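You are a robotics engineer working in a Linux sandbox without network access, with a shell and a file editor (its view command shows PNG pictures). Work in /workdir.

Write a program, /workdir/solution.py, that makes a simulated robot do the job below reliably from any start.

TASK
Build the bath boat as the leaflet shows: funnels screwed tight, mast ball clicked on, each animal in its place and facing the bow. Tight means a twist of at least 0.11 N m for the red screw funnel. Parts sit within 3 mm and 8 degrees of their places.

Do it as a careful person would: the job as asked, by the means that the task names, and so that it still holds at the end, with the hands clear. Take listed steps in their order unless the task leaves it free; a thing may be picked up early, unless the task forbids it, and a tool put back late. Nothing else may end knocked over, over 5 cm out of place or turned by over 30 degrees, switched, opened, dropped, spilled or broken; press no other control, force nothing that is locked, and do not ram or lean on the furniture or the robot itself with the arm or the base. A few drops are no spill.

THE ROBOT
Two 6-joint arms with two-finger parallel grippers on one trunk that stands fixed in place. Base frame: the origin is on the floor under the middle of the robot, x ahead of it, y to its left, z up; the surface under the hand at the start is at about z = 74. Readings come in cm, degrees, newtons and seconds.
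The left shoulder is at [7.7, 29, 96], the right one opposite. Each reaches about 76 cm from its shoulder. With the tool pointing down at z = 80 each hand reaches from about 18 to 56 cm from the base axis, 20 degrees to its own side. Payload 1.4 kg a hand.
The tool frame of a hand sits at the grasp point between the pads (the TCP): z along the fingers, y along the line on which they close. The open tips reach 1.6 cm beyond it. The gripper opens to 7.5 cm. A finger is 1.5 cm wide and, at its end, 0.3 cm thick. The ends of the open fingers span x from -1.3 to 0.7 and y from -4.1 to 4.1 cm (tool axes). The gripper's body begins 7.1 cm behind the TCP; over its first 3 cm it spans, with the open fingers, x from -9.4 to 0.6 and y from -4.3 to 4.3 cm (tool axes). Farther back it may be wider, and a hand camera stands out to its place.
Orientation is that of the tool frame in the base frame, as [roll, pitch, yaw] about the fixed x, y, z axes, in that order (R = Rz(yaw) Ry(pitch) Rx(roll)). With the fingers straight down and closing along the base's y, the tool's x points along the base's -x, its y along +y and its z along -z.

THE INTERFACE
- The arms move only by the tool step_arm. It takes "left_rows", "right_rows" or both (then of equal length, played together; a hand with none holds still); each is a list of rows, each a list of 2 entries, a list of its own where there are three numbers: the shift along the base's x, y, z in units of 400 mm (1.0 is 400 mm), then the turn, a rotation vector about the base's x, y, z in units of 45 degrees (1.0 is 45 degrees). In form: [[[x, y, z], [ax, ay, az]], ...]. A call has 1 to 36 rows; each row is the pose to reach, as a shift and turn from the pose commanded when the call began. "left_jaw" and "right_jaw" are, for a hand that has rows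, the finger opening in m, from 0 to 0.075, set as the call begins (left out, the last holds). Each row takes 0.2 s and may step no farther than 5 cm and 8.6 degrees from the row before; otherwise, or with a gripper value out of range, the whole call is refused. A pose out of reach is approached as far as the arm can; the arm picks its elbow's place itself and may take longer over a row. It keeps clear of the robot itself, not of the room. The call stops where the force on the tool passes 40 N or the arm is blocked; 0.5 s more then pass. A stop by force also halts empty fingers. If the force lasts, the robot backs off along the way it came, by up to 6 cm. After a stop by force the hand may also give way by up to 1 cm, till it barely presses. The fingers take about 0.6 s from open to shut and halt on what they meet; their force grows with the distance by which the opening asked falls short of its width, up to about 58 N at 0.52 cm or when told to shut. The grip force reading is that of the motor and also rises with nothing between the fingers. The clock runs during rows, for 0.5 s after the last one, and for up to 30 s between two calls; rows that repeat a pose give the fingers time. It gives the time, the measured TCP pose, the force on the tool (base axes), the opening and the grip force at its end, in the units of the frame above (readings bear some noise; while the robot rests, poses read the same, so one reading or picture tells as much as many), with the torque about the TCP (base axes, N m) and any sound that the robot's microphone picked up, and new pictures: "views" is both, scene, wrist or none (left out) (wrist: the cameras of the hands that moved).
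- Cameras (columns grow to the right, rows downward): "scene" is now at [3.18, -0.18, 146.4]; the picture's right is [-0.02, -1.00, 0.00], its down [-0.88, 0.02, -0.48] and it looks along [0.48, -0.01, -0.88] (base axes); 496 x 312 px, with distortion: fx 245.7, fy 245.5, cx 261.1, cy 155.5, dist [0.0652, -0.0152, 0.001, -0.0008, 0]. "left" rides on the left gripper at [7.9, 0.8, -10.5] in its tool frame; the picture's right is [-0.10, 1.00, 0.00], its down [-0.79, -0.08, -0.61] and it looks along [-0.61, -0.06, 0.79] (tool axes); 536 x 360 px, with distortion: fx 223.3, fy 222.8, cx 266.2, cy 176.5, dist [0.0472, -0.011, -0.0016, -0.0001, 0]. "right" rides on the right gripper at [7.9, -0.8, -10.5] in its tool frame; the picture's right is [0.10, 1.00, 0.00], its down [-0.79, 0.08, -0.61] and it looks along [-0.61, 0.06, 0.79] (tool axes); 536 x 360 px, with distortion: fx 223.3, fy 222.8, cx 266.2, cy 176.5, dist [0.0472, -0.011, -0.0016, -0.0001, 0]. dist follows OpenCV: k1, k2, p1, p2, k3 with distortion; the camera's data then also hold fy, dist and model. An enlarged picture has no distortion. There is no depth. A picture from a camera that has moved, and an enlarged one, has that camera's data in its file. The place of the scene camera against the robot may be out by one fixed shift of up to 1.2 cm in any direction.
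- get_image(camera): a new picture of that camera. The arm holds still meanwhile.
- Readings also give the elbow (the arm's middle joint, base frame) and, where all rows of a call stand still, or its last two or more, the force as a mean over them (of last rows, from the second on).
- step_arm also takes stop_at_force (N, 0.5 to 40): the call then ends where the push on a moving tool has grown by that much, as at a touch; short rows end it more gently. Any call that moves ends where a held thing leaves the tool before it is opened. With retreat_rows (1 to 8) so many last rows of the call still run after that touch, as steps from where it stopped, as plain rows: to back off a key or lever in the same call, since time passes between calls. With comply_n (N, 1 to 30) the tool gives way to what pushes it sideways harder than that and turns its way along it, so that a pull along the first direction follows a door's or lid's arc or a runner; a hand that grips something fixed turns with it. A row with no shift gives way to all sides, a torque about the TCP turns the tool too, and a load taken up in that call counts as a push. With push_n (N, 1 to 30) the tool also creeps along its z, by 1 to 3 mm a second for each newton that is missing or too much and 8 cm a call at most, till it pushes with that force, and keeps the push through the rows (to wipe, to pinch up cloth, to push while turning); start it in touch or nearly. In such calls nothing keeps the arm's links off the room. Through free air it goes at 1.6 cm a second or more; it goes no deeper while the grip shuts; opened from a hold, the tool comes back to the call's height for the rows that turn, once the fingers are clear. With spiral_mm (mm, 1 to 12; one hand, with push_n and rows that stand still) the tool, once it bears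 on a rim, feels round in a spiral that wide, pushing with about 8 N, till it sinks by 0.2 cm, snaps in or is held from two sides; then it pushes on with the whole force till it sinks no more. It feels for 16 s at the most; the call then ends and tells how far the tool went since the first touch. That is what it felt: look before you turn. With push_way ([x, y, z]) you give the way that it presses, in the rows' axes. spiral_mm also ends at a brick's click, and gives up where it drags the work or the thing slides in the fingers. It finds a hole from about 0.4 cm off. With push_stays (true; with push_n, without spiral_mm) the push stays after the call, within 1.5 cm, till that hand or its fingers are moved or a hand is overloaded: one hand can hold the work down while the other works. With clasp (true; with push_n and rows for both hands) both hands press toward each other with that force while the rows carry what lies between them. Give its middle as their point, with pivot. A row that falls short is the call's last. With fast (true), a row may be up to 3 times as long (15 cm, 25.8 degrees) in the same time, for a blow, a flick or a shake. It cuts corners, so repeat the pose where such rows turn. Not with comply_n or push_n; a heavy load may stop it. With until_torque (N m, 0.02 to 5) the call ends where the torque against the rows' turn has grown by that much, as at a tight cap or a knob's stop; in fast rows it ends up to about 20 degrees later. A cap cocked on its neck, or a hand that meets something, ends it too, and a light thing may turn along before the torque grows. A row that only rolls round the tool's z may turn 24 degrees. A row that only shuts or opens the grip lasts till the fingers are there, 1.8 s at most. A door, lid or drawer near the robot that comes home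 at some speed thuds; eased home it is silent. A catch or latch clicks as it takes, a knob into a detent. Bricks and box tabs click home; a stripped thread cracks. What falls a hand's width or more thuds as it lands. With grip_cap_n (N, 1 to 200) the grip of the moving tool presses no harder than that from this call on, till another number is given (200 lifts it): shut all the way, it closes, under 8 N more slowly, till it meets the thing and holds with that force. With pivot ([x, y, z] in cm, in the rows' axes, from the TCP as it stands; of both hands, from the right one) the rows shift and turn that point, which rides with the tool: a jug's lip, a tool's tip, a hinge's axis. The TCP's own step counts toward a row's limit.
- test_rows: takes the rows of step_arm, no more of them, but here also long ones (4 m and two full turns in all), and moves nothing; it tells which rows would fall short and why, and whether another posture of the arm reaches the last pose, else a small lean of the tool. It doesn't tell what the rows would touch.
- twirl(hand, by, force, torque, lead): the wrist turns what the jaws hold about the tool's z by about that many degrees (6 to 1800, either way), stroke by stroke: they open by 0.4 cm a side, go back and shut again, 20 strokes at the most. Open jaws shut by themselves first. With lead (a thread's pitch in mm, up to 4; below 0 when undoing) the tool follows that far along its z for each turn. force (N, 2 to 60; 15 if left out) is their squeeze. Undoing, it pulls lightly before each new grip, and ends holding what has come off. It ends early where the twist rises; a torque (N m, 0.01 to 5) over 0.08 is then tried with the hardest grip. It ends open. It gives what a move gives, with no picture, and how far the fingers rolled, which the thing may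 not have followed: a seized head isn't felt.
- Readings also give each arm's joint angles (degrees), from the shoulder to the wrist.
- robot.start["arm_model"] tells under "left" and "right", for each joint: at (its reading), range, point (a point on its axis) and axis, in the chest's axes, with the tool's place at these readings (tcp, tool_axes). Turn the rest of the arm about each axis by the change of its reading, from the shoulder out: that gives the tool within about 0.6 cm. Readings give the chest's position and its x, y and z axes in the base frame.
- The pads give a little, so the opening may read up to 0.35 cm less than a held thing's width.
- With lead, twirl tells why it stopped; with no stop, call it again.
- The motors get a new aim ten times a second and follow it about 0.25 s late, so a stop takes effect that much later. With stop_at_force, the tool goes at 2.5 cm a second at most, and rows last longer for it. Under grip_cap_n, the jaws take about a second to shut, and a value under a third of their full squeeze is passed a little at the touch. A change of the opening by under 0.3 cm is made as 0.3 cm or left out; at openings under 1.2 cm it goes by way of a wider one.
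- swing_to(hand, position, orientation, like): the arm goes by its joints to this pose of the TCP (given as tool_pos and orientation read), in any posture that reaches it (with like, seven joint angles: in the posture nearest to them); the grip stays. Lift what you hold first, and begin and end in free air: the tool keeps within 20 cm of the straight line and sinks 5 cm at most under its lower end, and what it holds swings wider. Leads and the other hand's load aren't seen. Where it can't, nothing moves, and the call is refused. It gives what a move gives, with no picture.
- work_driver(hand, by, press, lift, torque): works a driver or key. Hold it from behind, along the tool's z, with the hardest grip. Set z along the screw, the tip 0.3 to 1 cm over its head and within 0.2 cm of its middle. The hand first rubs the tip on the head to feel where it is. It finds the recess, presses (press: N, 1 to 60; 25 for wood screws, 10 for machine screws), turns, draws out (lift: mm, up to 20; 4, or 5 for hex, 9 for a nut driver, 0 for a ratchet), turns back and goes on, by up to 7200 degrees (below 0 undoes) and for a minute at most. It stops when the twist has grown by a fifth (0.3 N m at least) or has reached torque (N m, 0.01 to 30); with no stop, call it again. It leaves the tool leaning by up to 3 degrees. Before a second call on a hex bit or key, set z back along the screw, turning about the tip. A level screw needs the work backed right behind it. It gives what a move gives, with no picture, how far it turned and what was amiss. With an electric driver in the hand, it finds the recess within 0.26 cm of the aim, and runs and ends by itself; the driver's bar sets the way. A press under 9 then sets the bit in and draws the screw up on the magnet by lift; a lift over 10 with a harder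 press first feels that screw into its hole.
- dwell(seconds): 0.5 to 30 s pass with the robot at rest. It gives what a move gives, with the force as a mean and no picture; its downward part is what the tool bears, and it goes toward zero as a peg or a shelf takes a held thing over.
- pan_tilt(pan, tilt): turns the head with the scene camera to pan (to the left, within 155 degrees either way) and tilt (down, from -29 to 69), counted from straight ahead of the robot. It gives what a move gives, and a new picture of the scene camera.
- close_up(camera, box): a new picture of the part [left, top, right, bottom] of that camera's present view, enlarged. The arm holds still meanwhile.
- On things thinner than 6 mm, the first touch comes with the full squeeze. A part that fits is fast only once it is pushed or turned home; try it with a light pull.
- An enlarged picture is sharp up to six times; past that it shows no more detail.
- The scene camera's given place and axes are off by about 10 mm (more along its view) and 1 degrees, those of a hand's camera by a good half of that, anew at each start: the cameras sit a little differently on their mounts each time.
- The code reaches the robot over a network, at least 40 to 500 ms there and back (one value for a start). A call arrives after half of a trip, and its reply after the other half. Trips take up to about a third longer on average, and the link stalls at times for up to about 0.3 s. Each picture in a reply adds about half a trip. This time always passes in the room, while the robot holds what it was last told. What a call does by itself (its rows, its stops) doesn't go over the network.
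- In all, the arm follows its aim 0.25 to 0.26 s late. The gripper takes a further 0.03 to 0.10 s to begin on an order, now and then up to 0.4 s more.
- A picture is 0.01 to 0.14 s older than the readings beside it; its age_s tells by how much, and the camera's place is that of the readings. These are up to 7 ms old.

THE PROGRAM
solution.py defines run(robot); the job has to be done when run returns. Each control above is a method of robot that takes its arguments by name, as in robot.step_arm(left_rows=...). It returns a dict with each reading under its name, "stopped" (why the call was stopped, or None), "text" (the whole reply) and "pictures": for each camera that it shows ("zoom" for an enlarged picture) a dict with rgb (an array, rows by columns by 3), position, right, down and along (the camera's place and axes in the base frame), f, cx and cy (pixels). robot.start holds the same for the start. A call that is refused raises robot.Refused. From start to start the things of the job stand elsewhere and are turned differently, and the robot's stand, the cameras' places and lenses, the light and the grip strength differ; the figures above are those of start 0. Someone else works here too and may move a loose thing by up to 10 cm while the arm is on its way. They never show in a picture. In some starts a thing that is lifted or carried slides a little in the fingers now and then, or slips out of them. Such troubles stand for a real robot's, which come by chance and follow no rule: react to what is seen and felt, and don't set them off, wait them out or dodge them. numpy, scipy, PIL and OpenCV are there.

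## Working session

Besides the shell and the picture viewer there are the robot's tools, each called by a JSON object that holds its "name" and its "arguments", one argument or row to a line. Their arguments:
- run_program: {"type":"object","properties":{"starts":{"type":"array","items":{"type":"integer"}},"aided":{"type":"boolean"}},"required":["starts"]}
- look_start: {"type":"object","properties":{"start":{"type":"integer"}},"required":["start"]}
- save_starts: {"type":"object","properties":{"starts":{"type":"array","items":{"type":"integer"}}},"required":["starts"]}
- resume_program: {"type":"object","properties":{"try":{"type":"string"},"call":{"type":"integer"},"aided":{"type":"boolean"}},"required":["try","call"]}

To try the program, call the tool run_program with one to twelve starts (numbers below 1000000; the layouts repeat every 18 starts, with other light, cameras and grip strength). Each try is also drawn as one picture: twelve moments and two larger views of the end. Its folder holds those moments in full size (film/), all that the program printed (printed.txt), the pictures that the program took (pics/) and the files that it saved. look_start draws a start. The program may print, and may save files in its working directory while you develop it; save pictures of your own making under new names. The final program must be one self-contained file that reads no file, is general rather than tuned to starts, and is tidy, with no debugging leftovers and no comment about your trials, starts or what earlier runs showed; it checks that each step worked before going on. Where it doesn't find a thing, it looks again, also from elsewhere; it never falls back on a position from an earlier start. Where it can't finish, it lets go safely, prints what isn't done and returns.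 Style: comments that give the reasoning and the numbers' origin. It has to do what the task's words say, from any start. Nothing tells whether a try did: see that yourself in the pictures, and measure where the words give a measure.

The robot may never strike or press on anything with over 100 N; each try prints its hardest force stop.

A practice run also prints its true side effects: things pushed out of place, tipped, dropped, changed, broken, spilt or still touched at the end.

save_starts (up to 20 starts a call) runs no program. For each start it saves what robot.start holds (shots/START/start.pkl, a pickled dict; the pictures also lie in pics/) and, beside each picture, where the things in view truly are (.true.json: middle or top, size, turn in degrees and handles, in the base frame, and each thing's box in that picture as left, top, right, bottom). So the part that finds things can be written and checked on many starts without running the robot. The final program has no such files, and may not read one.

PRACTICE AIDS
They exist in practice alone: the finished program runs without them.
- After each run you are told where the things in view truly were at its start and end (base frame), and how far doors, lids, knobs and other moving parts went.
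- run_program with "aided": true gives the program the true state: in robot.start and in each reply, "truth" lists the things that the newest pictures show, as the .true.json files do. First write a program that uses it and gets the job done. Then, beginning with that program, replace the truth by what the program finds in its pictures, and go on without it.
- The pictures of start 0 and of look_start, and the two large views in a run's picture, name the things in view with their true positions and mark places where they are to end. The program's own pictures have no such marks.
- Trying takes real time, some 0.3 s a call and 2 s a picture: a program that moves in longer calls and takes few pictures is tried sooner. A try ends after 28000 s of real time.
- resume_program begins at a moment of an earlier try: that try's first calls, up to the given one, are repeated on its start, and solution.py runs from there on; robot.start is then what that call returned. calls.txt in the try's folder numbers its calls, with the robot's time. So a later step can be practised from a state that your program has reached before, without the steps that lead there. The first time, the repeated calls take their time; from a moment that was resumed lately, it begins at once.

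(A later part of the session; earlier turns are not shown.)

```bash
cd /workdir && cat src/80_job.py src/90_run.py src/x_job.py src/dev.py tools/go.sh
```

```text
# --------------------------------------------------------------------------
# The job
# --------------------------------------------------------------------------

# The leaflet's steps.
ORDER = ['hull', 'wheel', 'ballast', 'deck', 'cabin', 'roof', 'funnel', 'funnel', 'mast', 'buoy', 'buoy',
         'pennant', 'ball', 'giraffe body', 'lion body', 'fox body', 'giraffe head', 'lion head', 'fox head']
PATIENCE = 8   # troubles in one step


class Builder(Handler):
    def to_do(self):
        names = ORDER.copy()
        for part in self.parts:
            if part.done:
                names.remove(part.name)
        return names

    def build(self):
        """Takes the steps in their order, and repeats each till it has worked."""
        self.set_up()
        troubles, shaken, finished = collections.Counter(), not all(part.known for part in self.parts), False
        while not finished:
            left = len(self.to_do())
            try:
                if shaken:
                    self.recover()
                shaken = False
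                trace('=====', len(ORDER) + 1 - len(self.to_do()), (self.to_do() + ['end'])[0])
                if self.hull.done and troubles[left] < 4:
                    self.bring_boat_back()
                if self.to_do():
                    self.take_step(self.to_do()[0])
                else:
                    finished = self.check_work()
            except SETBACKS as trouble:
                trace('TROUBLE', trouble)
                troubles[left] += 1
                if troubles[left] > PATIENCE:
                    raise Failure(trouble)
                shaken = True

    def take_step(self, name):
        if name == 'hull':
            self.bring_hull()
        else:
            for arm in self.arms:
                if arm.held is not None and arm.held.name != name:
                    self.put_down(arm, self.seat(self.deck) if arm.held is self.deck else None)
            self.install(name)
        for arm in self.arms:
            arm.shunned.clear()

    def bring_hull(self):
        """The deck lies where the boat is best built. The right hand holds it aside, in a grip
        with which it can be put down elsewhere, while the left one brings the hull there."""
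        hull, deck, right = self.hull, self.deck, self.arms[1]
        sites = self.building_sites()
        if not len(sites):
            raise Trouble('there is no room to build the boat')
        self.site = sites[0]
        if right.held is None:
            first, start = {right: self.pick_costs(right, deck, deck.T).min(0)}, hull.local
            hull.local = self.site
            later = self.later_costs(deck, self.stopover(deck, self.seat(deck), first)[1] or self.seat(deck), [right])
            hull.local = start
            self.pick(deck, later)
        edge = min(apply(T, hull.kind.points)[:, 1].min() for T in (hull.T, self.site))
        aside = lifted(right, right.target, TABLE + 17 - right.hand.T[2, 3])
        while apply(right.modelled(aside) @ deck.local, deck.kind.points)[:, 1].max() > edge - 6:
            aside[0] -= 0.03
        self.go(right, aside)
        self.move(hull, Seat(None, self.site))
        hull.done = True

    def bring_boat_back(self):
        """If someone has pushed it to the table's edge, or to where it is hard to reach."""
        plan = awkwardness(self.hull.T) > awkwardness(self.site) + 0.7 and self.tow_plan()
        if plan:
            self.tow(*plan)
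            self.recover()

    def install(self, name):
        if len(self.free_arms()) == 2:
            self.check_table()
        parts = [part for part in self.parts if part.name == name and not part.done and part.known]
        if not parts:
            raise Trouble(f"the {name} isn't to be seen")
        part = min(parts, key=lambda part: (part.parent is None, part.T[0, 3]))
        seat = self.seat(part)
        if self.holder(part) is None and seated(part, seat) and name != 'funnel':   # it has dropped into place
            part.attach(seat.support)
            part.support, part.home = seat.support, seat.local
        else:
            self.move(part, seat)
        part.done = True

    def move(self, part, seat):
        """From wherever the part stands to the seat, by way of a stopover if no one grip suits both."""
        for _ in range(5):
            arm = self.holder(part)
            if arm is None:
                self.make_room(part)
                later = self.later_costs(part, seat, self.free_arms())
                cost = self.best_grip(part, later)[0]
                detour, stop = self.stopover(part, seat) if cost > 8 else (np.inf, None)
                arm = self.pick(part, self.later_costs(part, stop, later) if detour + 5 < cost else later)
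            cost = self.place_costs(arm, part, seat).min() + 6 * arm.fumbles ** 2
            detour, stop = self.stopover(part, seat) if cost > 9 else (np.inf, None)
            if cost < detour + 5 or stop is None:
                return self.place(arm, seat)
            trace('stopover', part, stop.T, cost, detour)
            self.place(arm, stop)
        raise Trouble(f'no grip brings the {part.name} to its place')

    def make_room(self, part):
        """If no grip is to be had, neighbours that keep the fingers from the part are put elsewhere."""

        def cost_without(others):
            for other in others:
                other.known = False
            cost = self.best_grip(part, dict.fromkeys(self.free_arms(), 0))[0]
            for other in others:
                other.known = True
            return cost

        near = [other for other in self.parts if other.known and other.parent is None and not other.done
                and other is not part and length((other.T - part.T)[:3, 3]) < 16]
        while cost_without([]) == np.inf:
            if cost_without(near) == np.inf:
                part.doubt()
                raise Trouble(f'the {part.name} is out of reach')
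            other = min(near, key=lambda other: (cost_without([other]), length((other.T - part.T)[:3, 3])))
            near.remove(other)
            stop = self.stopover(other, None)[1]
            trace('make room', other, stop and stop.T)
            if stop is not None:
                self.put_down(self.pick(other, self.later_costs(other, stop, self.free_arms())))

    def put_down(self, arm, seat=None):
        """Wherever there is room, so that it can be taken again for the seat."""
        self.make_way(arm)
        self.check_load(arm)
        stop = self.stopover(arm.held, seat)[1]
        if stop is not None:
            self.place(arm, stop)

    def check_work(self):
        """The pennant and the heads are loose, and a hand may have brushed them since they were
        put on. Gives whether all are as they should be; if so, the hands are clear."""
        for part in [part for part in self.parts if part.name == 'pennant' or part.name.endswith('head')]:
            seat = self.seat(part)
            arm = self.look_from_above(apply(part.T, (0, 0, part.kind.height)), self.arms)
            if arm is None:
                continue
            self.post_observer(arm, part, apply(part.T, part.kind.middle), [arm.q])
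            guesses = [part.local] + [seat.local @ upright(0, 0, 0, yaw) for yaw in (15, -15, 35, -35, 60, -60)]
            support = self.locate(arm, part, spread(0.2, 4), guesses)
            trace('check', part, *misfit(part, seat), support)
            if part.name == 'pennant':
                if support > 0.4 and abs(misfit(part, seat)[2]) > 4.5:
                    self.trim(part)
                    raise Trouble("the pennant doesn't point aft")
            elif support < 0.4 or not seated(part, seat):
                part.done = False
                if support < 0.4:
                    part.doubt()
                raise Trouble(f"the {part.name} isn't in its place")
        for arm in self.arms:
            self.park(arm)
        return True

    def put_back(self, arm):
        """Whatever the fingers still hold goes back to where it was taken, to be looked for anew."""
        part = arm.held
        if arm.opening > 0.6 * arm.load_width:
            self.go(arm, lifted(arm, arm.taken_at, 3))
            arm.slide(arm.modelled(arm.taken_at))
        part.attach(None)
        part.known, arm.held, arm.bias = False, None, arm.free_bias
        arm.set_jaws(arm.load_width + 2 * SPARE)
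        arm.slide(arm.modelled(lifted(arm, arm.target, 3)))

    def recover(self):
        """Back off, see what the hands still hold, and look for whatever is lost."""
        for arm in self.arms:
            part = arm.held
            if part is not None and part.done:
                self.let_go(arm, Seat(part.support, part.home))
            elif arm.cornered:
                arm.back_off()
            if arm.held is not None and (arm.opening < 0.6 * arm.load_width or not part.known):
                self.put_back(arm)
        lost = self.boat_moved or not all(part.known for part in self.parts)
        for arm in sorted(self.arms, key=lambda arm: (arm.held is not None, -arm.hand.T[2, 3])):
            if self.room(arm, self.columns(arm, other_arm=False)) < 1.5:
                arm.slide(arm.modelled(lifted(arm, arm.target, 3)))
            if lost or arm.held is None:
                self.park(arm)
        if lost:
            self.search()

    def give_up(self):
        """Puts down what the hands hold, and takes them out of the way."""
        for arm in self.arms:
            with contextlib.suppress(*SETBACKS):
                if arm.held is not None and arm.held.known:
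                    self.put_down(arm)
            with contextlib.suppress(*SETBACKS):
                if arm.held is not None:
                    self.put_back(arm)
                self.park(arm)
def run(robot):
    builder = Builder(robot)
    try:
        builder.build()
        print('The boat is built.')
    except Failure as reason:
        builder.give_up()
        print(f"Stopped: {reason}. Not done: {', '.join(builder.to_do()) or 'the last check'}.")
CUR=[None]
_awk=awkwardness; OFF=[np.eye(4)]
def awkwardness(s): return _awk(OFF[0]@s)
def exercise(B,n):
    if n in DEV.get('tow',[]):
        back=B.bring_boat_back; todo=[3,5,7,10,14,19]
        def f():
            if len(ORDER)+1-len(B.to_do()) in todo:
                todo.pop(0); B.site=upright(38,3,74,-102) if len(todo)%2 else upright(34,-3,74,-90); OFF[0]=upright(34,-3,74,-90)@inverse(B.site); log('EXERCISE tow')
            back()
        B.bring_boat_back=f
    if n in DEV.get('trim',[]):
        seat=B.seat
        def g(p):
            s=seat(p)
            if p.name=='pennant' and not p.done: s.local=s.local@upright(0,0,0,(12,-25)[n%2])
            return s
        B.seat=g
def run(robot):
    B,step=restore(robot); CUR[0]=B
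    ORDER[:]=[n for n in ORDER if n not in DEV.get('skip',[])]
    exercise(B,int(os.getcwd().split('start')[-1].split('_')[0]))
    if step: B.set_up=lambda:None
    else: log('=====',0,'setup')
    try:
        B.build(); log('BUILT'); print('BUILT')
    except (Failure,Trouble) as e:
        log('FAILED',e); print('FAILED',B.to_do()[:1],e)
        if 'until' not in str(e): B.give_up()
# ---- development hooks (not part of the final program) ----
import sys, os, pickle, json, time
sys.path.insert(0,'/workdir/tools')
np.set_printoptions(precision=2,suppress=True,linewidth=200)
DEV=json.load(open('/workdir/dev.json')) if os.path.exists('/workdir/dev.json') else {}
class Counted:
    def __init__(s,robot): s.robot=robot; s.start=robot.start; s.n=0; s.last=robot.start; s.t=0
    def __getattr__(s,name):
        if name.startswith('__'): raise AttributeError(name)
        f=getattr(s.robot,name)
        if not callable(f) or isinstance(f,type): return f
        def call(**k):
            r=f(**k); s.n+=1; s.t=r.get('t',s.t)
            if 'left_tool_pos' in r: s.last=r
            text=r.get('text','')
            for line in text.split('\n'):
                if any(w in line.lower() for w in('sound','heard','click','thud','crack','reach')): log('  REPLY',line[:200])
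            if r.get('stopped'): log('  STOPPED',r['stopped'])
            return r
        return call
ROBOT=[None]; LOG=[None]
def log(*a): print('%4d %4.0f'%(ROBOT[0].n,ROBOT[0].t),*a,file=LOG[0],flush=True)
def overlay(fit,name):
    ims=[]
    for pic in dict.fromkeys(o.picture for o in fit.outlines):
        im=(255*(np.clip(pic.rgb,0,255)/255)**.7).astype(np.uint8)
        for o in fit.outlines:
            if o.picture is not pic: continue
            px=pic.project(apply(o.thing.T,o.points)); ok=(abs(o.residuals()[0])<2.5*o.tolerance())&(o.weight>.2)
            for (u,v),k in zip(px+.5,ok): u,v=int(u),int(v); im[max(v-1,0):max(v+1,0),max(u-1,0):max(u+1,0)]=(0,255,0) if k else (255,0,255)
        ims.append(np.pad(im,((0,max(0,360-im.shape[0])),(0,0),(0,0))))
    os.makedirs('fits',exist_ok=True)
    if ims: cv2.imwrite('fits/%04d_%s.jpg'%(ROBOT[0].n,name.replace(' ','_')),np.hstack(ims)[...,::-1],[1,92])
def P(T): return '%s y%.1f l%.1f'%(T[:3,3],yaw_of(T),lean_of(T))
def D(d): return '%s %s'%(d[:3],np.degrees(d[3:]).round(1))
def trace(what,*a):
    if what=='survey':
        c,parts,plan=a; log('survey',[(n,T[:2,3].round(1)) for m,n,T,_ in c if len(c)<6 and m>.3],'; '.join('%s %.2f'%(p.name,m) for p in parts for m,n,T,_ in c if T is p.local and m<.7),'MISSING',[p.name for p in parts if not p.known])
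    elif what=='=====':
        if getattr(CUR[0],'at',None)!=a[0]: CUR[0].at=a[0]; checkpoint(CUR[0],a[0]); log(what,*a)
        if a[0]>=DEV.get('until',99): raise Failure('until')
    elif what=='mount': arm,fit,m,s=a; log('mount',arm.side,D(difference(m.local,arm.nominal_mount)),'%.2f'%s); overlay(fit,'mount%.2f'%s)
    elif what=='landmark': arm,fit,l,s,c=a; s<.6 and c>100 and (log('landmark',arm.side,l.name,'%.2f %d'%(s,c)),overlay(fit,l.name))
    elif what=='attempt': overlay(a[3],'attempt%.2f'%a[1]) if a[1]<.65 else 0; a[1]<.65 and log(what,a[0].name,'%.2f'%a[1],D(a[2]))
    elif what=='boat': a[0]<.65 and (log('boat %.2f %d'%a[:2]),overlay(a[2],'boat'))
    elif what=='stroke': pass
    elif what=='TROUBLE' and isinstance(a[0],ValueError):
        import traceback; log('TROUBLE ValueError',traceback.format_exc())
    elif what=='share': (a[1]<.6*a[2] or a[1]<.3) and log('share',a[0].name,'%.2f was %.2f'%a[1:])
    elif what=='adjust': a[0].misses=a[1]
    elif what=='head': b,fit,T=a; log('adjust',np.array(b.misses).round(1),*[x.errors*([57.3]*8+[1]*3+[57.3]*2) for x in b.arms]); log('head',D(difference(b.head.frame.T,T)),'%.2f %.2f'%(fit.support(b.deck)[0],fit.support(b.hull)[0])); overlay(fit,'head'); check(b)
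    else:
        out=[]
        for x in a:
            if isinstance(x,Fit): overlay(x,what)
            elif isinstance(x,Part): out.append(x.name)
            elif isinstance(x,Arm): out.append(x.side)
            elif isinstance(x,np.ndarray) and x.shape==(4,4): out.append(P(x))
            elif isinstance(x,np.ndarray) and x.shape==(6,) and abs(x[3:]).max()<.6 and not (x==x.round(1)).all(): out.append(D(x))
            elif isinstance(x,(float,np.floating)): out.append('%.2f'%x)
            else: out.append(str(x))
        log(what,*out)
def check(b):
    n=int(os.getcwd().split('start')[-1].split('_')[0])
    if n>17: return
    NAMES={'blue boat hull':'hull','steel ballast bar':'ballast','red paddle wheel':'wheel','cream boat deck':'deck','white boat cabin':'cabin','green cabin roof':'roof','brown boat mast':'mast','striped lifebuoy':'buoy','yellow pennant':'pennant','red screw funnel':'funnel','red mast ball':'ball'}
    OFFS={'hull':-2.25,'pennant':-1.35,'fox head':.5,'giraffe head':.4,'lion head':.15}; out=[]
    for t in json.load(open(f'/workdir/shots/{n}/pics/000_scene.true.json'))['things']:
        k=NAMES.get(t['name'],t['name']); T=upright(*t['centre'][:2],74,t['yaw'])@pose((-OFFS.get(k,0),0,0))
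        e=sorted([p.T[:2,3]-T[:2,3] for p in b.parts if p.name==k and p.known],key=length)
        if e: out.append('%s %s'%(k,(e[0]*10).round().astype(int)))
    log('check mm',' '.join(out))
def state(B,step=0):
    fr=lambda f:None if f is None else ('part',B.parts.index(f)) if f in B.parts else ('hand',[a.hand for a in B.arms].index(f))
    st=dict(step=step,n=ROBOT[0].n,start=B.start0,head=B.head_data,headT=B.head.frame.local,
      observer=B.observer and B.arms.index(B.observer),B={k:v for k,v in B.__dict__.items() if isinstance(v,(np.ndarray,float,int,np.floating)) or k=='first_seen'},
      arms=[{**{k:v for k,v in a.__dict__.items() if isinstance(v,(np.ndarray,float,np.floating,int))},'camera':a.camera.local,'held':fr(a.held)} for a in B.arms],
      parts=[{**{k:v for k,v in p.__dict__.items() if k not in('kind','shape','parent','support')},'parent':fr(p.parent),'support':fr(p.support)} for p in B.parts])
    return st
def checkpoint(B,step): pickle.dump(state(B,step),open('ck%02d.pkl'%step,'wb')); log('CHECKPOINT',step,'call',ROBOT[0].n)
SNAPS=[]
def snapped(name):
    f=getattr(Builder,name)
    def g(B,*a,**k):
        if SNAPS is not None and hasattr(B,'head_data'):
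            st=state(B); st.pop('start'); st.pop('head'); st['what']=name; st['kw']=k
            st['args']=[('arm',B.arms.index(x)) if isinstance(x,Arm) else ('part',B.parts.index(x)) if isinstance(x,Part) else ('seat',None if x.support is None else B.parts.index(x.support),x.local,x.entry,x.point,x.fall) if isinstance(x,Seat) else ('val',x) for x in a]
            with open('snaps.pkl','ab') as out: pickle.dump(st,out)
        return f(B,*a,**k)
    setattr(Builder,name,g)
if 'OFFLINE' not in os.environ:
    for _n in('refind','measure','confirm','check_load','check_table','check_boat','locate'): snapped(_n)
def restore(robot):
    r=robot.robot
    if r.start['t']<0.5:
        B=Builder(robot); B.start0=dict(r.start); orig=robot.robot.pan_tilt
        class Tap:
            def __getattr__(s,n):
                if n!='pan_tilt': return getattr(r,n)
                def f(**k): x=orig(**k); B.head_data=x['pictures']['scene']; return x
                return f
        robot.robot=Tap(); return B,0
    st=pickle.load(open('/workdir/'+DEV['resume'],'rb')); robot.start=st['start']; robot.n=st['n']; B=Builder(robot); B.start0=st['start']; B.head_data=st['head']
    fr=lambda f:None if f is None else B.parts[f[1]] if f[0]=='part' else B.arms[f[1]].hand
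    B.__dict__.update(st['B']); B.head=Eye(robot,'scene',Frame(st['headT']),st['head'])
    for a,s in zip(B.arms,st['arms']): a.camera.local=s.pop('camera'); a.held=fr(s.pop('held')); a.__dict__.update(s); a.update_frames()
    for p,s in zip(B.parts,st['parts']): p.parent=fr(s.pop('parent')); p.support=fr(s.pop('support',None)); p.__dict__.update(s)
    return B,st['step']
_run=run
def run(robot):
    ROBOT[0]=Counted(robot); LOG[0]=open('log.txt','w'); t=time.time()
    try: _run(ROBOT[0])
    except Exception:
        import traceback; log(traceback.format_exc()); print(traceback.format_exc().strip().split("\n")[-1][:150])
    log('end, real %.0f s'%(time.time()-t))
#!/bin/bash
# go.sh 'json' : write dev.json and build the dev program
cd /workdir; echo "$1" > dev.json; python tools/build.py ${2:-src/x_job.py} src/dev.py; python -m pyflakes solution.py 2>/dev/null | grep -v "imported but unused\|redefinition" | head; python -c "import ast;ast.parse(open('solution.py').read())"
```

```bash
cd /workdir && cat src/65_watch.py src/67_search.py
```

```text
# --------------------------------------------------------------------------
# Measuring while working: the hand, what it holds and the boat against each other
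# --------------------------------------------------------------------------

def grip_doubt(part, shift, turn):
    """Doubt of a held part's pose in the hand's axes: it turns about the pads. No camera can
    tell how the ball is turned, so that is taken to stay as it was picked up."""
    return about_point(spread(shift, 0.05 if part.name == 'ball' else turn), part.local[:3, 3] - (0, 0, 1))


def levelled(T):
    return upright(T[0, 3], T[1, 3], TABLE, yaw_of(T))


def misfit(part, seat):
    """How far the part is from its seat: the shift of its entering point in the seat's axes,
    its lean and its turn."""
    T = inverse(seat.T) @ part.T
    turn = 0.0 if part.kind.symmetry == ROUND else wrapped(yaw_of(T), part.kind.symmetry)
    return apply(T, seat.point) - seat.point, lean_of(T), turn


def seated(part, seat):
    """Within the task's 3 mm and 8 degrees, less what the cameras may be out. Once a part is
    down, its seat leaves it 2 mm of play at most, so sideways a rough check will do."""
    shift, lean, turn = misfit(part, seat)
    return abs(shift[2]) < 0.22 and length(shift[:2]) < 0.35 and lean < 6 and abs(turn) < 6


class Watcher(Planner):
    def make_way(self, arm):
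        if self.other(arm).held is None:
            self.park(self.other(arm))

    def boat_points(self, target):
        """Points of the boat near the target, and the target itself."""
        points = np.vstack([target] + [part.points() for part in self.parts if part.done])
        return points[np.linalg.norm(points - target, axis=1) < (6 if self.deck.done else 12)]

    def post_observer(self, arm, part, target, postures):
        """One camera is unsure of distances and of a part's lean. So the free hand looks on
        from the side, clear of all the postures that the working arm is going to take."""
        other = self.other(arm)
        if other.held is None:
            columns = np.vstack([self.columns(other), arm_columns(arm, postures)])
            _, q = self.viewpoint(other, target, (15, 45), [part.points(), self.boat_points(target)], columns,
                                  unit(target - arm.camera.T[:3, 3]))
            trace('observer', other, _, q if q is None else np.degrees(q).round())
            if q is not None:
                self.go(other, q)
                other.stroke(other.modelled(q))
                self.observer = other

    def lookers(self, arm):
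        return [arm] + [self.observer] * (self.observer is not None)

    def look(self, arm, points):
        """The whole picture and an enlargement of the points, from this hand and from its observer."""
        return [picture for looker in self.lookers(arm) for picture in (looker.eye.whole(), looker.eye.zoom(points, 1))]

    def fit(self, doubts, pictures, things, reaches):
        fit = Fit(doubts, [(pictures, things, self.scenery())], reaches, 160)
        for arm in self.arms:
            arm.keep_drift()
        return fit

    def check_table(self):
        """Someone else works here too: are the loose parts that the head sees still in their places?"""
        blockers = [arm_spheres(arm, arm.q[None], arm.opening, arm.held) for arm in self.arms]
        middles = np.vstack([middles[0] for middles, _ in blockers]
                            + [np.linspace(*arm.linkage.joints(arm.q)[:2], 6) for arm in self.arms])
        radii = np.concatenate([radii for _, radii in blockers] + [[6] * 12]) + 1.5
        eye = self.head.frame.T[:3, 3]
        loose = [part for part in self.parts if part.known and part.parent is None and not part.done and np.all(
            np.linalg.norm(np.cross(middles - eye, unit(part.T[:3, 3] - eye)), axis=1) > radii + part.kind.girth)]
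        for side in (1, -1):
            parts = [part for part in loose if side * part.T[1, 3] >= 0]
            picture = self.head.zoom(np.vstack([part.points() for part in parts]), 3) if parts else None
            for part in parts:
                share = colour_share(picture, part, self.scenery())
                trace('share', part, share, part.share)
                if share < 0.4 * part.share:
                    part.known = False
                part.share = share
        if not all(part.known for part in loose):
            raise Trouble('something has been moved')

    def check_boat(self):
        """The same for the boat, before a hand carries something over it."""
        top = self.deck if self.deck.done else self.hull
        fit = self.fit({self.hull: on_table(0.3, 1)}, [self.head.zoom(top.points(), 2)], [top], (0.6, 0.3))
        support, count = fit.support(top)
        trace('boat', support, count, fit)
        fit.undo()
        if support < 0.45 and count > 60:
            self.boat_moved = True
            raise Trouble('the boat has been moved')

    def refind(self, arm, part):
        """With the hand over a loose part, see exactly where it is. Someone may have moved it."""
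        others, expected = self.scenery(), part.local
        if part.parent is None:
            picture = arm.eye.zoom(part.points(), 2)
            doubts = {arm.hand: self.hand_doubt(arm, 1.5) + spread((0, 0, 0.15))}
            merit = recognise(picture, part, others, 1.8, 12 if part.kind.radius > 10 else 180, doubts)
            if merit < 0.6 and part.kind.rests:   # it may lie otherwise than it seemed from afar
                ground = pose((*apply(expected, part.kind.middle)[:2], apply(expected, part.kind.points)[:, 2].min()))
                merit = recognise(picture, part, others, 2.5, 180, doubts,
                                  [part.local, ground] + [ground @ rest for rest in part.kind.rests])
            if part.name.endswith('body') and standing(part.T):
                square_up(picture, part, others)
            arm.keep_drift()
        else:
            merit = self.locate(arm, part, spread(0.2, 3))
        trace('refind', part, merit, difference(part.local, expected), lean_of(part.T))
        if merit < 0.35:
            part.local = expected
            if part.done:
                self.boat_moved = True
            else:
                part.doubt()
            raise Trouble(f"the {part.name} isn't where it was")

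    def see_load(self, arm, pictures, slack):
        """Follow the held part in the fingers. If it no longer fits, it may have slid, swung or
        turned. slack scales the doubt of the observer's pose."""
        part, start = arm.held, arm.held.local
        observer = {looker.hand: self.hand_doubt(looker, slack) for looker in self.lookers(arm)[1:]}

        def attempt(guess, doubt, reaches):
            part.local = guess
            fit = Fit({part: doubt, **observer}, [(pictures, [part], self.scenery())], reaches, 160)
            result = *fit.support(part), part.local, doubt
            trace('attempt', part, result[0], difference(part.local, start), fit)
            fit.undo()
            return result

        best = attempt(start, arm.load_doubt + grip_doubt(part, 0.03, 0.7), (0.3, 0.12, 0.05))
        if best[1] < 25:   # hidden from this side, so nothing can be told
            return best[-1]
        if best[0] < max(0.9 * arm.load_support, 0.65):
            wide, record = grip_doubt(part, (0.4, 0.15, 0.4), (4, 12, 8)), best[0]
            guesses = [(0, 0, 0), (0.5, 0, 0)]
            guesses += [(0.2, swing, 0) for swing in (14, -14, 30, -30)] * (part.name != 'ball')
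            guesses += [(0, 0, 22), (0, 0, -22)] * (part.kind.symmetry != ROUND)
            for number, (slide, swing, spin) in enumerate(guesses):
                if number > 3 and best[0] > 0.6:
                    break
                guess = pose((0, 0, 1 + slide), about('y', swing)) @ pose((0, 0, -1)) @ start @ upright(0, 0, 0, spin)
                result = attempt(guess, wide, (0.7, 0.3, 0.12, 0.05))
                # A wrong pose may fit up to 0.15 better by chance; a true slip gains far more.
                score = result[0] - 0.05 - min(length(difference(result[2], start)[3:]), 0.13)
                if score > record and result[1] > best[1] / 2:
                    best, record = result, score
        arm.load_support, _, part.local, doubt = best
        trace('load', part, arm.load_support, difference(part.local, start))
        if arm.load_support < 0.3:
            part.local, part.known = start, False
            raise Trouble(f"the {part.name} isn't in the fingers")
        return doubt

    def check_load(self, arm):
        self.see_load(arm, self.look(arm, arm.held.points()), 1.5)

    def see_boat(self, arm, pictures, support):
        """Fits the hands and the boat to each other: it may have been nudged, and each part on it
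        has a little play. A held part ties the two hands together. Gives the boat's parts that
        were used, and what doubt is left of all."""
        things = list(dict.fromkeys(support.lineage() + [self.deck] * self.deck.done))
        doubts = {looker.hand: self.hand_doubt(looker, 2) for looker in self.lookers(arm)}
        for part in things:
            if part is self.hull:
                part.local, doubts[part] = levelled(part.local), on_table(0.4, 2)
            else:
                part.local, doubts[part] = part.home, spread((0.04, 0.04, 0.02), (0.5, 0.5, 1.5))
        fit = self.fit(doubts, pictures, things + [part for part in self.parts if part.parent is arm.hand], (0.8, 0.3))
        if max([support for support, count in map(fit.support, things) if count > 40], default=1) < 0.35:
            self.boat_moved = True
            raise Trouble("the boat isn't where it was")
        return things, {frame: doubt / 4 for frame, doubt in doubts.items()}

    def measure(self, arm, seat):
        """The held part against its seat."""
        part = arm.held
        near = np.linalg.norm(part.kind.points - seat.point, axis=1) < 6
        pictures = self.look(arm, np.vstack([part.points()[near], apply(raised(seat.T, seat.entry), [seat.point])]))
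        things, doubts = self.see_boat(arm, pictures, seat.support)
        grip, doubt = part.local, self.see_load(arm, pictures, 0.5)
        if length(difference(part.local, grip)[:3]) > 0.25:   # it has slipped, which has misled the first fit
            self.see_boat(arm, pictures, seat.support)
        fit = self.fit({part: doubt, **doubts}, pictures, [part] + things, (0.15, 0.06))
        arm.load_doubt = fit.doubt(part)
        trace('measure', part, *misfit(part, seat), ['%.2f' % fit.support(thing)[0] for thing in [part] + things],
              'drift', *[looker.drift[:3] for looker in self.lookers(arm)], fit)
        return misfit(part, seat)

    def locate(self, arm, part, doubt, guesses=None):
        """A part on the boat, and the boat itself. Gives the share of its edges that were found."""
        pictures = self.look(arm, part.points())
        things, doubts = self.see_boat(arm, pictures, part.parent)
        best = (-1, None)
        for part.local in guesses or [part.local]:
            fit = self.fit({**doubts, part: doubt}, pictures, things + [part], (0.5, 0.2, 0.08))
            best = max(best, (fit.support(part)[0], part.local), key=lambda entry: entry[0])
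            trace('locate', part, part.local, fit.support(part)[0], 'hull', fit.support(self.hull)[0], self.hull.T, fit)
            if best[0] > 0.7:
                break
        support, part.local = best
        return support

    def confirm(self, arm, part, seat):
        """After letting go: is the part where it should be?"""
        if seat.support is None:
            part.local = shifted(seat.T, (part.T - seat.T)[:3, 3] * (1, 1, 0))
            doubts = {part: on_table(0.5, 5), **{looker.hand: self.hand_doubt(looker) for looker in self.lookers(arm)}}
            support = self.fit(doubts, self.look(arm, part.points()), [part], (0.5, 0.2, 0.08)).support(part)[0]
        elif part.name == 'wheel':   # it may have spun on its axle, which doesn't matter
            spins = [part.home @ pose(seat.point, about('y', angle)) @ pose(-seat.point) for angle in (0, 15, 30, -15)]
            support = self.locate(arm, part, about_point(spread(0.2, (3, 8, 3)), -seat.point), spins)
            part.local = pose(apply(part.local, seat.point) - seat.point, about('z', yaw_of(part.local)))
        else:
            support = self.locate(arm, part, spread(0.2, 3), [part.local, part.home, raised(part.home, seat.entry)])
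        trace('confirm', part, *misfit(part, seat), support)
        if support < (0.4 if seat.support else 0.25):   # on the table it is measured anew anyway
            part.doubt()
            raise Trouble(f"the {part.name} isn't where it was put")
        if seat.support is not None and not seated(part, seat):
            raise Trouble(f"the {part.name} isn't seated")
# --------------------------------------------------------------------------
# Finding what is lost: moved by someone, hidden, dropped or fallen over
# --------------------------------------------------------------------------

def stray_places(picture, part, scenery):
    """Places on the boat where the picture shows the part's colours and nothing known has them."""
    grid = np.stack(np.meshgrid(*[np.arange(0, size, 3.0) for size in picture.size]), -1)
    pixels, features = grid.reshape(-1, 2), colour_features(picture.colours(grid))
    index, depth, paint, _ = cast(picture, scenery, pixels)
    expected = nearest_paint(len(pixels), index, depth, paint).reshape(grid.shape[:2])
    match = np.max([paint_match(features, colour) for colour in part.kind.paints], 0)
    mask = (match > 0.4) & (match > paint_match(features, expected) + 0.2) & (expected != PAINT['any'])
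    count, _, sizes, middles = cv2.connectedComponentsWithStats(
        cv2.morphologyEx(mask.astype(np.uint8), cv2.MORPH_OPEN, np.ones((3, 3))))
    places = []
    for label in sorted(range(1, count), key=lambda label: -sizes[label, -1])[:3]:
        # The patch's middle lies about a centimetre over the surface that is behind it.
        pixel = middles[label] * 3
        depth = cast(picture, scenery, pixel[None])[1]
        ground = apply(picture.frame.T, np.append((pixel - picture.centre) / picture.f, 1) * depth.min())[2] \
            if len(depth) else TABLE
        if sizes[label, -1] > 14:
            places.append(np.append(picture.on_plane(pixel, ground + 1)[:2], ground))
    return places


class Seeker(Watcher):
    def find_boat(self):
        """By the deck if that is on, since it hides the hull; the rest goes along."""
        top = self.deck if self.deck.done else self.hull
        probe = Part(top.name, top.kind)
        probe.local = top.T
        others = [thing for thing in self.scenery() if self.hull not in thing.lineage()]
        merit = recognise(self.head.zoom(top.points(), 13), probe, others, 12, 60)
        trace('find boat', merit, difference(probe.T, top.T))
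        if merit < 0.3:
            raise Trouble("the boat isn't to be seen")
        self.hull.local, self.boat_moved = levelled(probe.T @ inverse(top.T) @ self.hull.T), False

    def look_from_above(self, place, arms):
        """Brings one of the hands' cameras over a place. Gives its arm, or None."""
        ring = level(circle(2.5, *place[:2], 12), place[2] + 0.5)
        _, q, arm = min(((*self.viewpoint(arm, place, (40, 70), [ring], self.columns(arm, other_arm=False)), arm)
                         for arm in arms), key=lambda option: option[0])
        if q is None:
            return None
        self.make_way(arm)
        self.go(arm, q)
        arm.stroke(arm.modelled(q))
        return arm

    def inspect(self, part, place):
        """A close look for the part round a place on the table or on the boat, however it lies."""
        arm, last, kind = self.look_from_above(place, self.free_arms()), part.local, part.kind
        if arm is None:
            return False
        on_boat = place[2] > TABLE + 0.2
        starts = [pose(place) @ rest for rest in [np.eye(4)] + kind.rests]
        if part.home is not None:   # it may have dropped into its seat, or on to that seat's rim
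            seat = self.seat(part)
            starts += [raised(seat.T, height) for height in (0, seat.entry)] * (length((seat.T[:3, 3] - place)[:2]) < 4)
        merit = recognise(arm.eye.zoom([place], kind.radius + 4), part, self.scenery(), 3, 180,
                          {arm.hand: self.hand_doubt(arm, 1.5)}, starts)
        trace('inspect', part, place, merit, part.T)
        if 0.2 < merit and (on_boat or merit < 0.6):   # it may lean on something, which takes two views
            self.post_observer(arm, part, apply(part.T, kind.middle), [arm.q])
            pictures = self.look(arm, part.points())
            things, doubts = self.see_boat(arm, pictures, self.hull) if on_boat else (
                [], {looker.hand: self.hand_doubt(looker) for looker in self.lookers(arm)})
            free = about_point(spread(0.6, 15), -part.T[:3, :3] @ kind.middle)
            fit = self.fit({part: free, **doubts}, pictures, [part] + things, (1, 0.6, 0.3, 0.12, 0.06))
            merit = fit.support(part)[0]
            trace('inspect2', part, merit, part.T, fit)
        part.known = merit > 0.5
        if not part.known:
            part.local = last
        return part.known

    def outlooks(self):
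        """The head's camera first, then the hands' over various parts of the table."""
        for arm in self.free_arms():
            self.park(arm)
        if self.boat_moved:
            self.find_boat()
        yield self.head
        for x, y in ((45, 8), (35, 35), (62, 22)):
            for arm in self.free_arms():
                if self.look_from_above(np.array([x, y * arm.sign, TABLE]), [arm]):
                    yield arm.eye

    def search(self):
        """Looks till the places of all parts are known, or there is nowhere else to look from."""
        for eye in self.outlooks():
            plan = survey(eye, self.parts, self.arm_things())
            lost = [part for part in self.parts if not part.known and self.holder(part) is None]
            boat = eye.zoom(self.hull.points(), 5) if lost and self.hull.done else None
            scenery = self.scenery()
            places = {part: [np.append(spot[:2], TABLE) for spot, kinds in plan.spots(scenery, [part.kind]) if kinds]
                      + (stray_places(boat, part, scenery) if boat else []) for part in lost}
            for part in lost:
                trace('lost', part, part.T, places[part])
                for place in sorted(places[part], key=lambda place: length((place - part.T[:3, 3])[:2]))[:3]:
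                    if self.inspect(part, place):
                        break
            if all(part.known for part in lost):
                return
```

```bash
cd /workdir && cat src/45_arm.py src/30_linkage.py
```

```text
# --------------------------------------------------------------------------
# One arm: where its hand truly is, and how to move it against its friction
# --------------------------------------------------------------------------

class Trouble(Exception):
    """A move didn't go as planned; the step it belongs to looks again and starts over."""


class Failure(Exception):
    """A step can't be done, and trying again won't help."""


class Stopped(Trouble):
    """The robot ended a call early."""


SETBACKS = (Trouble, ValueError)   # a fit that is left without data raises ValueError


class Arm:
    # A sliding joint trails its command by this much (measured in slow back-and-forth moves).
    BAND = np.radians([0.3, 0.58, 0.4, 0.48, 0.53, 0.45])
    # Ways to back up with shoulder, elbow and wrist so that each turns far enough to slide.
    BACKINGS = np.radians(list(itertools.product(np.arange(-3, -0.9, 0.1), np.arange(-3, -0.5, 0.15),
                                                 np.arange(0.8, 5, 0.15))))
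    # Sag and friction make a stroke miss by no more than this (cm, rad); beyond it the hand has met something.
    MOST_BIAS = np.array([0.4, 0.4, 0.7, 0.02, 0.02, 0.02])
    # The joints' stiffness in N m per rad, from how far they give under a push.
    STIFFNESS = np.array([80.0, 80, 80, 10, 10, 10])
    USUAL_GRAVITY = np.array([0, 8, 5.5, 0.2, 0, 0])
    # What calibration finds: six joint offsets, the sag of shoulder and elbow per N m, and the
    # shift (cm) and tilt of the arm's foot. Their usual values, and how far they may be off.
    USUAL_ERRORS = np.radians([0] * 6 + [0.05, 0.05] + [0] * 5)
    ERROR_SPREAD = np.concatenate([np.radians([0.5, 0.5, 0.5, 3, 3, 3, 0.03, 0.04]), (1.2, 0.5, 0.4), (0.01, 0.01)])

    def __init__(self, robot, side):
        start = robot.start
        self.robot, self.side, self.sign = robot, side, 1 if side == 'left' else -1
        self.linkage = Linkage(start['arm_model'][side], np.array(start['chest position']))
        self.errors = self.USUAL_ERRORS.copy()
        self.drift = np.zeros(6)      # what the last look added to the hand's pose, good nearby
        self.drift_at = np.zeros(3)
        self.bias = np.zeros(6)       # added to commands: shift in base axes, turn in tool axes
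        self.free_bias = np.zeros(6)  # the same without a load
        self.hand = Frame(np.eye(4), shape=hand_shape())
        self.fingers = [Frame(np.eye(4), self.hand, shape=finger_shape(s)) for s in (1, -1)]
        self.forearm = Frame(np.eye(4), shape=Shape().prism(circle(4.5, n=8), -3, 28, 'any'))
        self.trail = collections.deque(maxlen=80)   # the latest commands
        self.cornered = False         # the robot has held the arm back from itself
        self.shunned = []             # postures in which the present step has gone wrong
        self.fumbles = 0              # how often the held part has failed to find its place
        self.held = self.load_doubt = self.load_support = self.load_width = self.taken_at = None
        self.take_readings(start)
        self.aim, self.target = self.linkage.forward(self.q), self.q.copy()
        self.nominal_mount = inverse(self.aim) @ camera_pose(start['pictures'][side])
        self.camera = Frame(self.nominal_mount, self.hand)

    # ---- the hand's true pose ----

    def error_terms(self, q):
        """How the offsets and the sag tell on the six joints."""
        load = self.linkage.gravity(q) - self.USUAL_GRAVITY
        return np.column_stack([np.eye(6), np.diag(load)[:, 1:3]])

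    def footing(self):
        base = self.linkage.base
        return pose(base + self.errors[8:11], rotation((*self.errors[11:], 0))) @ pose(-base)

    def modelled(self, q):
        return self.footing() @ self.linkage.forward(q + self.error_terms(q) @ self.errors[:8])

    def jacobian(self, q, point=None):
        """The linkage's, for the true arm and a true point."""
        return self.linkage.jacobian(q + self.errors[:6], point if point is None else point - self.errors[8:11])

    def error_jacobian(self, q, point):
        """How each calibrated error moves a point that rides with the hand."""
        tilts = np.vstack([np.cross(np.eye(3)[:2], point - self.linkage.base).T, np.eye(3)[:, :2]])
        return np.column_stack([self.jacobian(q, point) @ self.error_terms(q), np.eye(6)[:, :3], tilts])

    def posture(self, T):
        """Joint readings at which the hand truly is at T."""
        near = length(T[:3, 3] - self.drift_at) < 14
        q = self.linkage.backward(inverse(self.footing()) @ (nudged(T, -self.drift) if near else T))
        return q - self.error_terms(q) @ self.errors[:8]

    def postures(self, poses):
        """The same for many poses, without the small terms."""
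        return self.linkage.backward(inverse(self.footing()) @ poses) - self.errors[:6]

    def take_readings(self, reply):
        roll, pitch, yaw = reply[self.side + '_orientation']
        self.q = self.linkage.backward(
            pose(reply[self.side + '_tool_pos'], about('z', yaw) @ about('y', pitch) @ about('x', roll)))
        self.opening = reply[self.side + '_grip_width']
        self.twist = reply[self.side + '_wrist_torque'][2]
        self.update_frames()

    def update_frames(self):
        T = self.modelled(self.q)
        if length(T[:3, 3] - self.drift_at) > 14:
            self.drift = np.zeros(6)
        self.hand.local = nudged(T, self.drift)
        for finger, side in zip(self.fingers, (1, -1)):
            finger.local = pose((0, side * self.opening / 2, 0))
        elbow = self.linkage.joints(self.q)[1]
        self.forearm.local = pose(elbow, turns(2, self.q[0]) @ turns(1, self.q[1] + self.q[2]))

    def keep_drift(self):
        """Remember where a fit has put the hand."""
        drift = difference(self.hand.local, self.modelled(self.q))
        if length(drift - self.drift) > 1e-6:
            self.drift, self.drift_at = drift, self.hand.local[:3, 3].copy()

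    # ---- motion ----

    def send(self, commands, **options):
        """Play joint commands, one a row."""
        poses = [self.aim]
        self.trail.extend(commands)
        for T in self.linkage.forward(np.array(commands)):
            q = self.linkage.backward(pose(T[:3, 3] + self.bias[:3], T[:3, :3] @ rotation(self.bias[3:])))
            T = self.linkage.forward(np.clip(q, Linkage.LOW - 0.05, Linkage.HIGH + 0.05))
            last, d = poses[-1], difference(T, poses[-1])
            n = int(max(length(d[:3]) / 4.8, math.degrees(length(d[3:])) / 8.3)) + 1   # a row's limits
            poses += [between(last, T, (k + 1) / n) for k in range(n)]
        poses = poses[1:]
        while poses:
            moves = [difference(T, self.aim) for T in poses[:36]]
            moves = list(itertools.takewhile(lambda d: length(d[3:]) < 2.8, moves))
            rows = [[list(d[:3] / 40), list(np.degrees(d[3:]) / 45)] for d in moves]
            try:
                reply = self.robot.step_arm(**{self.side + '_rows': rows}, **options)
            except self.robot.Refused as refusal:
                self.settle()
                raise Trouble(f'a move was refused ({refusal})')
            self.aim, poses = poses[len(rows) - 1], poses[len(rows):]
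            self.take_readings(reply)
            self.cornered = any('out of reach' in key for key in reply)
            if reply['stopped'] or self.cornered:
                self.aim = self.linkage.forward(self.q)   # after a stop, the robot's own aim is about there
                self.settle()
                raise Stopped(f"the {self.side} arm stopped short ({reply['stopped'] or 'out of reach'})")
        return reply

    def back_off(self):
        """3 cm back along the last rows. At the edge of what the robot allows, any other way may fall short too."""
        way = np.array(self.trail)
        gaps = np.linalg.norm(self.linkage.forward(way)[:, :3, 3] - self.aim[:3, 3], axis=1)
        clear = np.flatnonzero(gaps[:gaps.argmin()] > 3)
        self.shunned.append(way[-1])
        if len(clear):
            self.follow([way[clear[-1]]] * 2)

    def bearing(self, force):
        """What the joints' commands need on top for the TCP to bear straight down with that
        force (N). Simply aiming below the work would also push it sideways."""
        return -force / 100 * self.jacobian(self.q)[2] / self.STIFFNESS

    def follow(self, postures, force=0.0, **options):
        """Go through postures, each joint led by its friction band while it has to move."""
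        postures = np.array(postures)
        steps = np.diff(np.vstack([self.target, postures]), axis=0)
        moving = np.abs(steps).sum(0) > math.radians(0.2)
        reply = self.send(postures + np.sign(steps) * moving * self.BAND + self.bearing(force), **options)
        self.target = postures[-1]
        return reply

    def travel(self, corners, pace=3.0, **options):
        """Go by the joints through these postures, easing in and out, at pace cm a row at most."""
        corners = np.array([self.target] + list(corners))
        places = self.linkage.forward(corners)[:, :3, 3]
        spans = np.maximum(np.linalg.norm(np.diff(places, axis=0), axis=1) / pace,
                           np.degrees(np.abs(np.diff(corners, axis=0))).max(1) / (2 * pace)) + 1e-6
        marks = np.concatenate([[0], np.cumsum(spans)])
        t = np.arange(1, int(marks[-1]) + 5)
        speed = np.minimum(1, np.minimum(t, t[::-1]) / 4)
        at = np.cumsum(speed) / speed.sum() * marks[-1]
        self.follow(np.column_stack([np.interp(at, marks, column) for column in corners.T]), **options)

    def slide(self, T, pace=0.6, **options):
        """A straight line to the true pose T, at pace cm a row."""
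        A, B = self.linkage.forward(self.target), self.linkage.forward(self.posture(T))
        d = difference(B, A)
        n = int(max(length(d[:3]), math.degrees(length(d[3:])) / 4) / pace) + 2
        self.follow([self.linkage.backward(between(A, B, (k + 1) / n)) for k in range(n)], **options)

    def stroke(self, T, rise=1.2, free=True, tip=None):
        """Arrive exactly. From rest the joints break loose by half a degree at a time, but a
        short brisk stroke in which every joint slides ends within about 0.4 mm each time. So
        the hand backs up by rise and comes down again, while azimuth and wrist move against
        each other so that the tip keeps to its line. In free air the miss is learnt."""
        q = self.posture(T)
        J = turns(2, -q[0]) @ self.jacobian(q, tip)[:3]   # outward, sideways and upward
        out, _, up = J[:, 1:4] @ self.BACKINGS.T
        back = np.radians([0.45, 0, 0, 0, 0, 1])
        back[1:4] = self.BACKINGS[np.argmin((out / 0.05) ** 2 + ((up - rise) / 0.15) ** 2
                                            + (self.BACKINGS.sum(1) / 0.03) ** 2)]
        back[4] = np.clip(-(J[1] @ back) / J[1, 4], -0.03, 0.03)
        lead = np.sign(back) * self.BAND
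        top = q + back
        self.send([(self.target + top) / 2 + lead, top + lead, top + lead]
                  + [q + back * share - lead for share in (0.8, 0.6, 0.4, 0.2, 0)])
        self.target = q
        miss = difference(self.linkage.forward(q), self.linkage.forward(self.q))
        trace('stroke', self, miss, np.degrees(self.q - q).round(1), np.degrees(back).round(1))
        if free:
            gain = np.where(np.abs(miss) > [0.15] * 3 + [0.01] * 3, 0.9, 0.5)
            miss *= gain
            self.bias = np.clip(self.bias + np.concatenate([miss[:3], miss[3:] @ self.hand.T[:3, :3]]),
                                -self.MOST_BIAS, self.MOST_BIAS)

    def bear(self, forces):
        """Bears down where the hand stands, with one force a row."""
        return self.send([self.target + self.bearing(force) for force in forces])

    def settle(self):
        """Take the place where the arm stands as its target, so that it no longer presses."""
        self.target = self.q.copy()

    def set_jaws(self, opening, rows=4, **options):
        """Open or shut (cm) without moving; the joints' commands go to the middle of their bands."""
        options[self.side + '_jaw'] = float(np.clip(opening, 0, 7.5)) / 100
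        return self.send([self.target] * rows, **options)
# --------------------------------------------------------------------------
# Arm kinematics
# --------------------------------------------------------------------------

def turns(axis, angles):
    """Rotation matrices about one coordinate axis for an array of angles (rad)."""
    c, s = np.cos(angles), np.sin(angles)
    R = np.zeros(np.shape(angles) + (3, 3))
    i, j = (axis + 1) % 3, (axis + 2) % 3
    R[..., axis, axis], R[..., i, i], R[..., j, j], R[..., i, j], R[..., j, i] = 1, c, c, -s, s
    return R


class Linkage:
    """Closed-form kinematics, for whole arrays of poses. The joints (rad) are: azimuth, three
    pitches (0 is straight on), the wrist's sideways bend and its roll."""

    # The model's ranges with a margin for the joints' sag; the elbow stays off its stretch.
    LOW = np.radians([-135, -60, 10, -70, -80, -114])
    HIGH = np.radians([135, 112, 150, 98, 80, 114])

    def __init__(self, model, chest):
        base, shoulder, _, elbow, wrist, bend, roll = np.array(model['point']) + chest
        roll_axis = unit(np.array(model['axis'][6]))
        centre = roll + roll_axis * ((bend - roll) @ roll_axis)
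        self.base = np.array([base[0], base[1], shoulder[2]])
        self.offset = length(shoulder - self.base)
        self.links = np.array([length(elbow - shoulder), length(wrist - elbow), length(centre - wrist)])
        self.tcp = np.array(model['tool_axes']) @ (np.array(model['tcp']) + chest - centre)

    def joints(self, q):
        """Places of the shoulder, the elbow, the wrist's pitch joint and the wrist's centre."""
        pitch = np.cumsum(q[..., 1:4], -1)
        zero = np.zeros(q.shape[:-1] + (1,))
        out = self.offset + np.concatenate([zero, np.cumsum(self.links * np.sin(pitch), -1)], -1)
        up = np.concatenate([zero, np.cumsum(self.links * np.cos(pitch), -1)], -1)
        return self.base + np.stack([out * np.cos(q[..., :1]), out * np.sin(q[..., :1]), up], -1)

    def forward(self, q):
        R = turns(2, q[..., 0]) @ turns(1, q[..., 1:4].sum(-1)) @ turns(0, q[..., 4]) @ turns(2, q[..., 5])
        T = np.zeros(q.shape[:-1] + (4, 4))
        T[..., :3, :3], T[..., :3, 3], T[..., 3, 3] = R, self.joints(q)[..., 3, :] + R @ self.tcp, 1
        return T

    def backward(self, T):
        """Elbow-up joints; beyond the reach the elbow comes out straight, which is out of range."""
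        centre = T[..., :3, 3] - T[..., :3, :3] @ self.tcp - self.base
        azimuth = np.arctan2(centre[..., 1], centre[..., 0])
        M = turns(2, -azimuth) @ T[..., :3, :3]
        pitch = np.arctan2(M[..., 0, 2], M[..., 2, 2]) % (2 * np.pi)
        upper, fore, short = self.links
        out = np.hypot(centre[..., 0], centre[..., 1]) - self.offset - short * np.sin(pitch)
        up = centre[..., 2] - short * np.cos(pitch)
        elbow = np.arccos(np.clip((out ** 2 + up ** 2 - upper ** 2 - fore ** 2) / (2 * upper * fore), -1, 1))
        shoulder = np.arctan2(out, up) - np.arctan2(fore * np.sin(elbow), upper + fore * np.cos(elbow))
        return np.stack([azimuth, shoulder, elbow, pitch - shoulder - elbow,
                         -np.arcsin(np.clip(M[..., 1, 2], -1, 1)), np.arctan2(M[..., 1, 0], M[..., 1, 1])], -1)

    def margin(self, q):
        """Degrees to the nearest joint limit; below zero the posture can't be taken."""
        return np.degrees(np.minimum(q - self.LOW, self.HIGH - q).min(-1))

    def axes(self, q):
        """A point on each joint's axis, and its direction."""
        shoulder, elbow, wrist, centre = self.joints(q)
        plane = turns(2, q[0])
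        across = plane[:, 1]
        pitched = plane @ turns(1, q[1:4].sum())
        return (np.array([self.base, shoulder, elbow, wrist, centre, centre]),
                np.array([(0, 0, 1), across, across, across, pitched[:, 0], (pitched @ turns(0, q[4]))[:, 2]]))

    def jacobian(self, q, point=None):
        """Shift of a point that rides with the hand (the TCP if none is given), and turn."""
        point = self.forward(q)[:3, 3] if point is None else point
        places, ways = self.axes(q)
        return np.vstack([np.cross(ways, point - places).T, ways.T])

    def gravity(self, q):
        """Torque of the arm's own weight on each joint (N m), from rough masses: it only
        gives the form of the sag, whose size is measured."""
        places, ways = self.axes(q)
        masses = [(1.3, (places[1] + places[2]) / 2), (0.9, (places[2] + places[3]) / 2), (0.45, places[3]),
                  (0.4, places[4]), (0.9, places[5] + 5 * ways[5])]
        torque = np.zeros(6)
        for last, (mass, at) in enumerate(masses, 2):
            lever = at - places[:last]
            torque[:last] += 0.0981 * mass * (lever[:, 0] * ways[:last, 1] - lever[:, 1] * ways[:last, 0])
        return torque
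```

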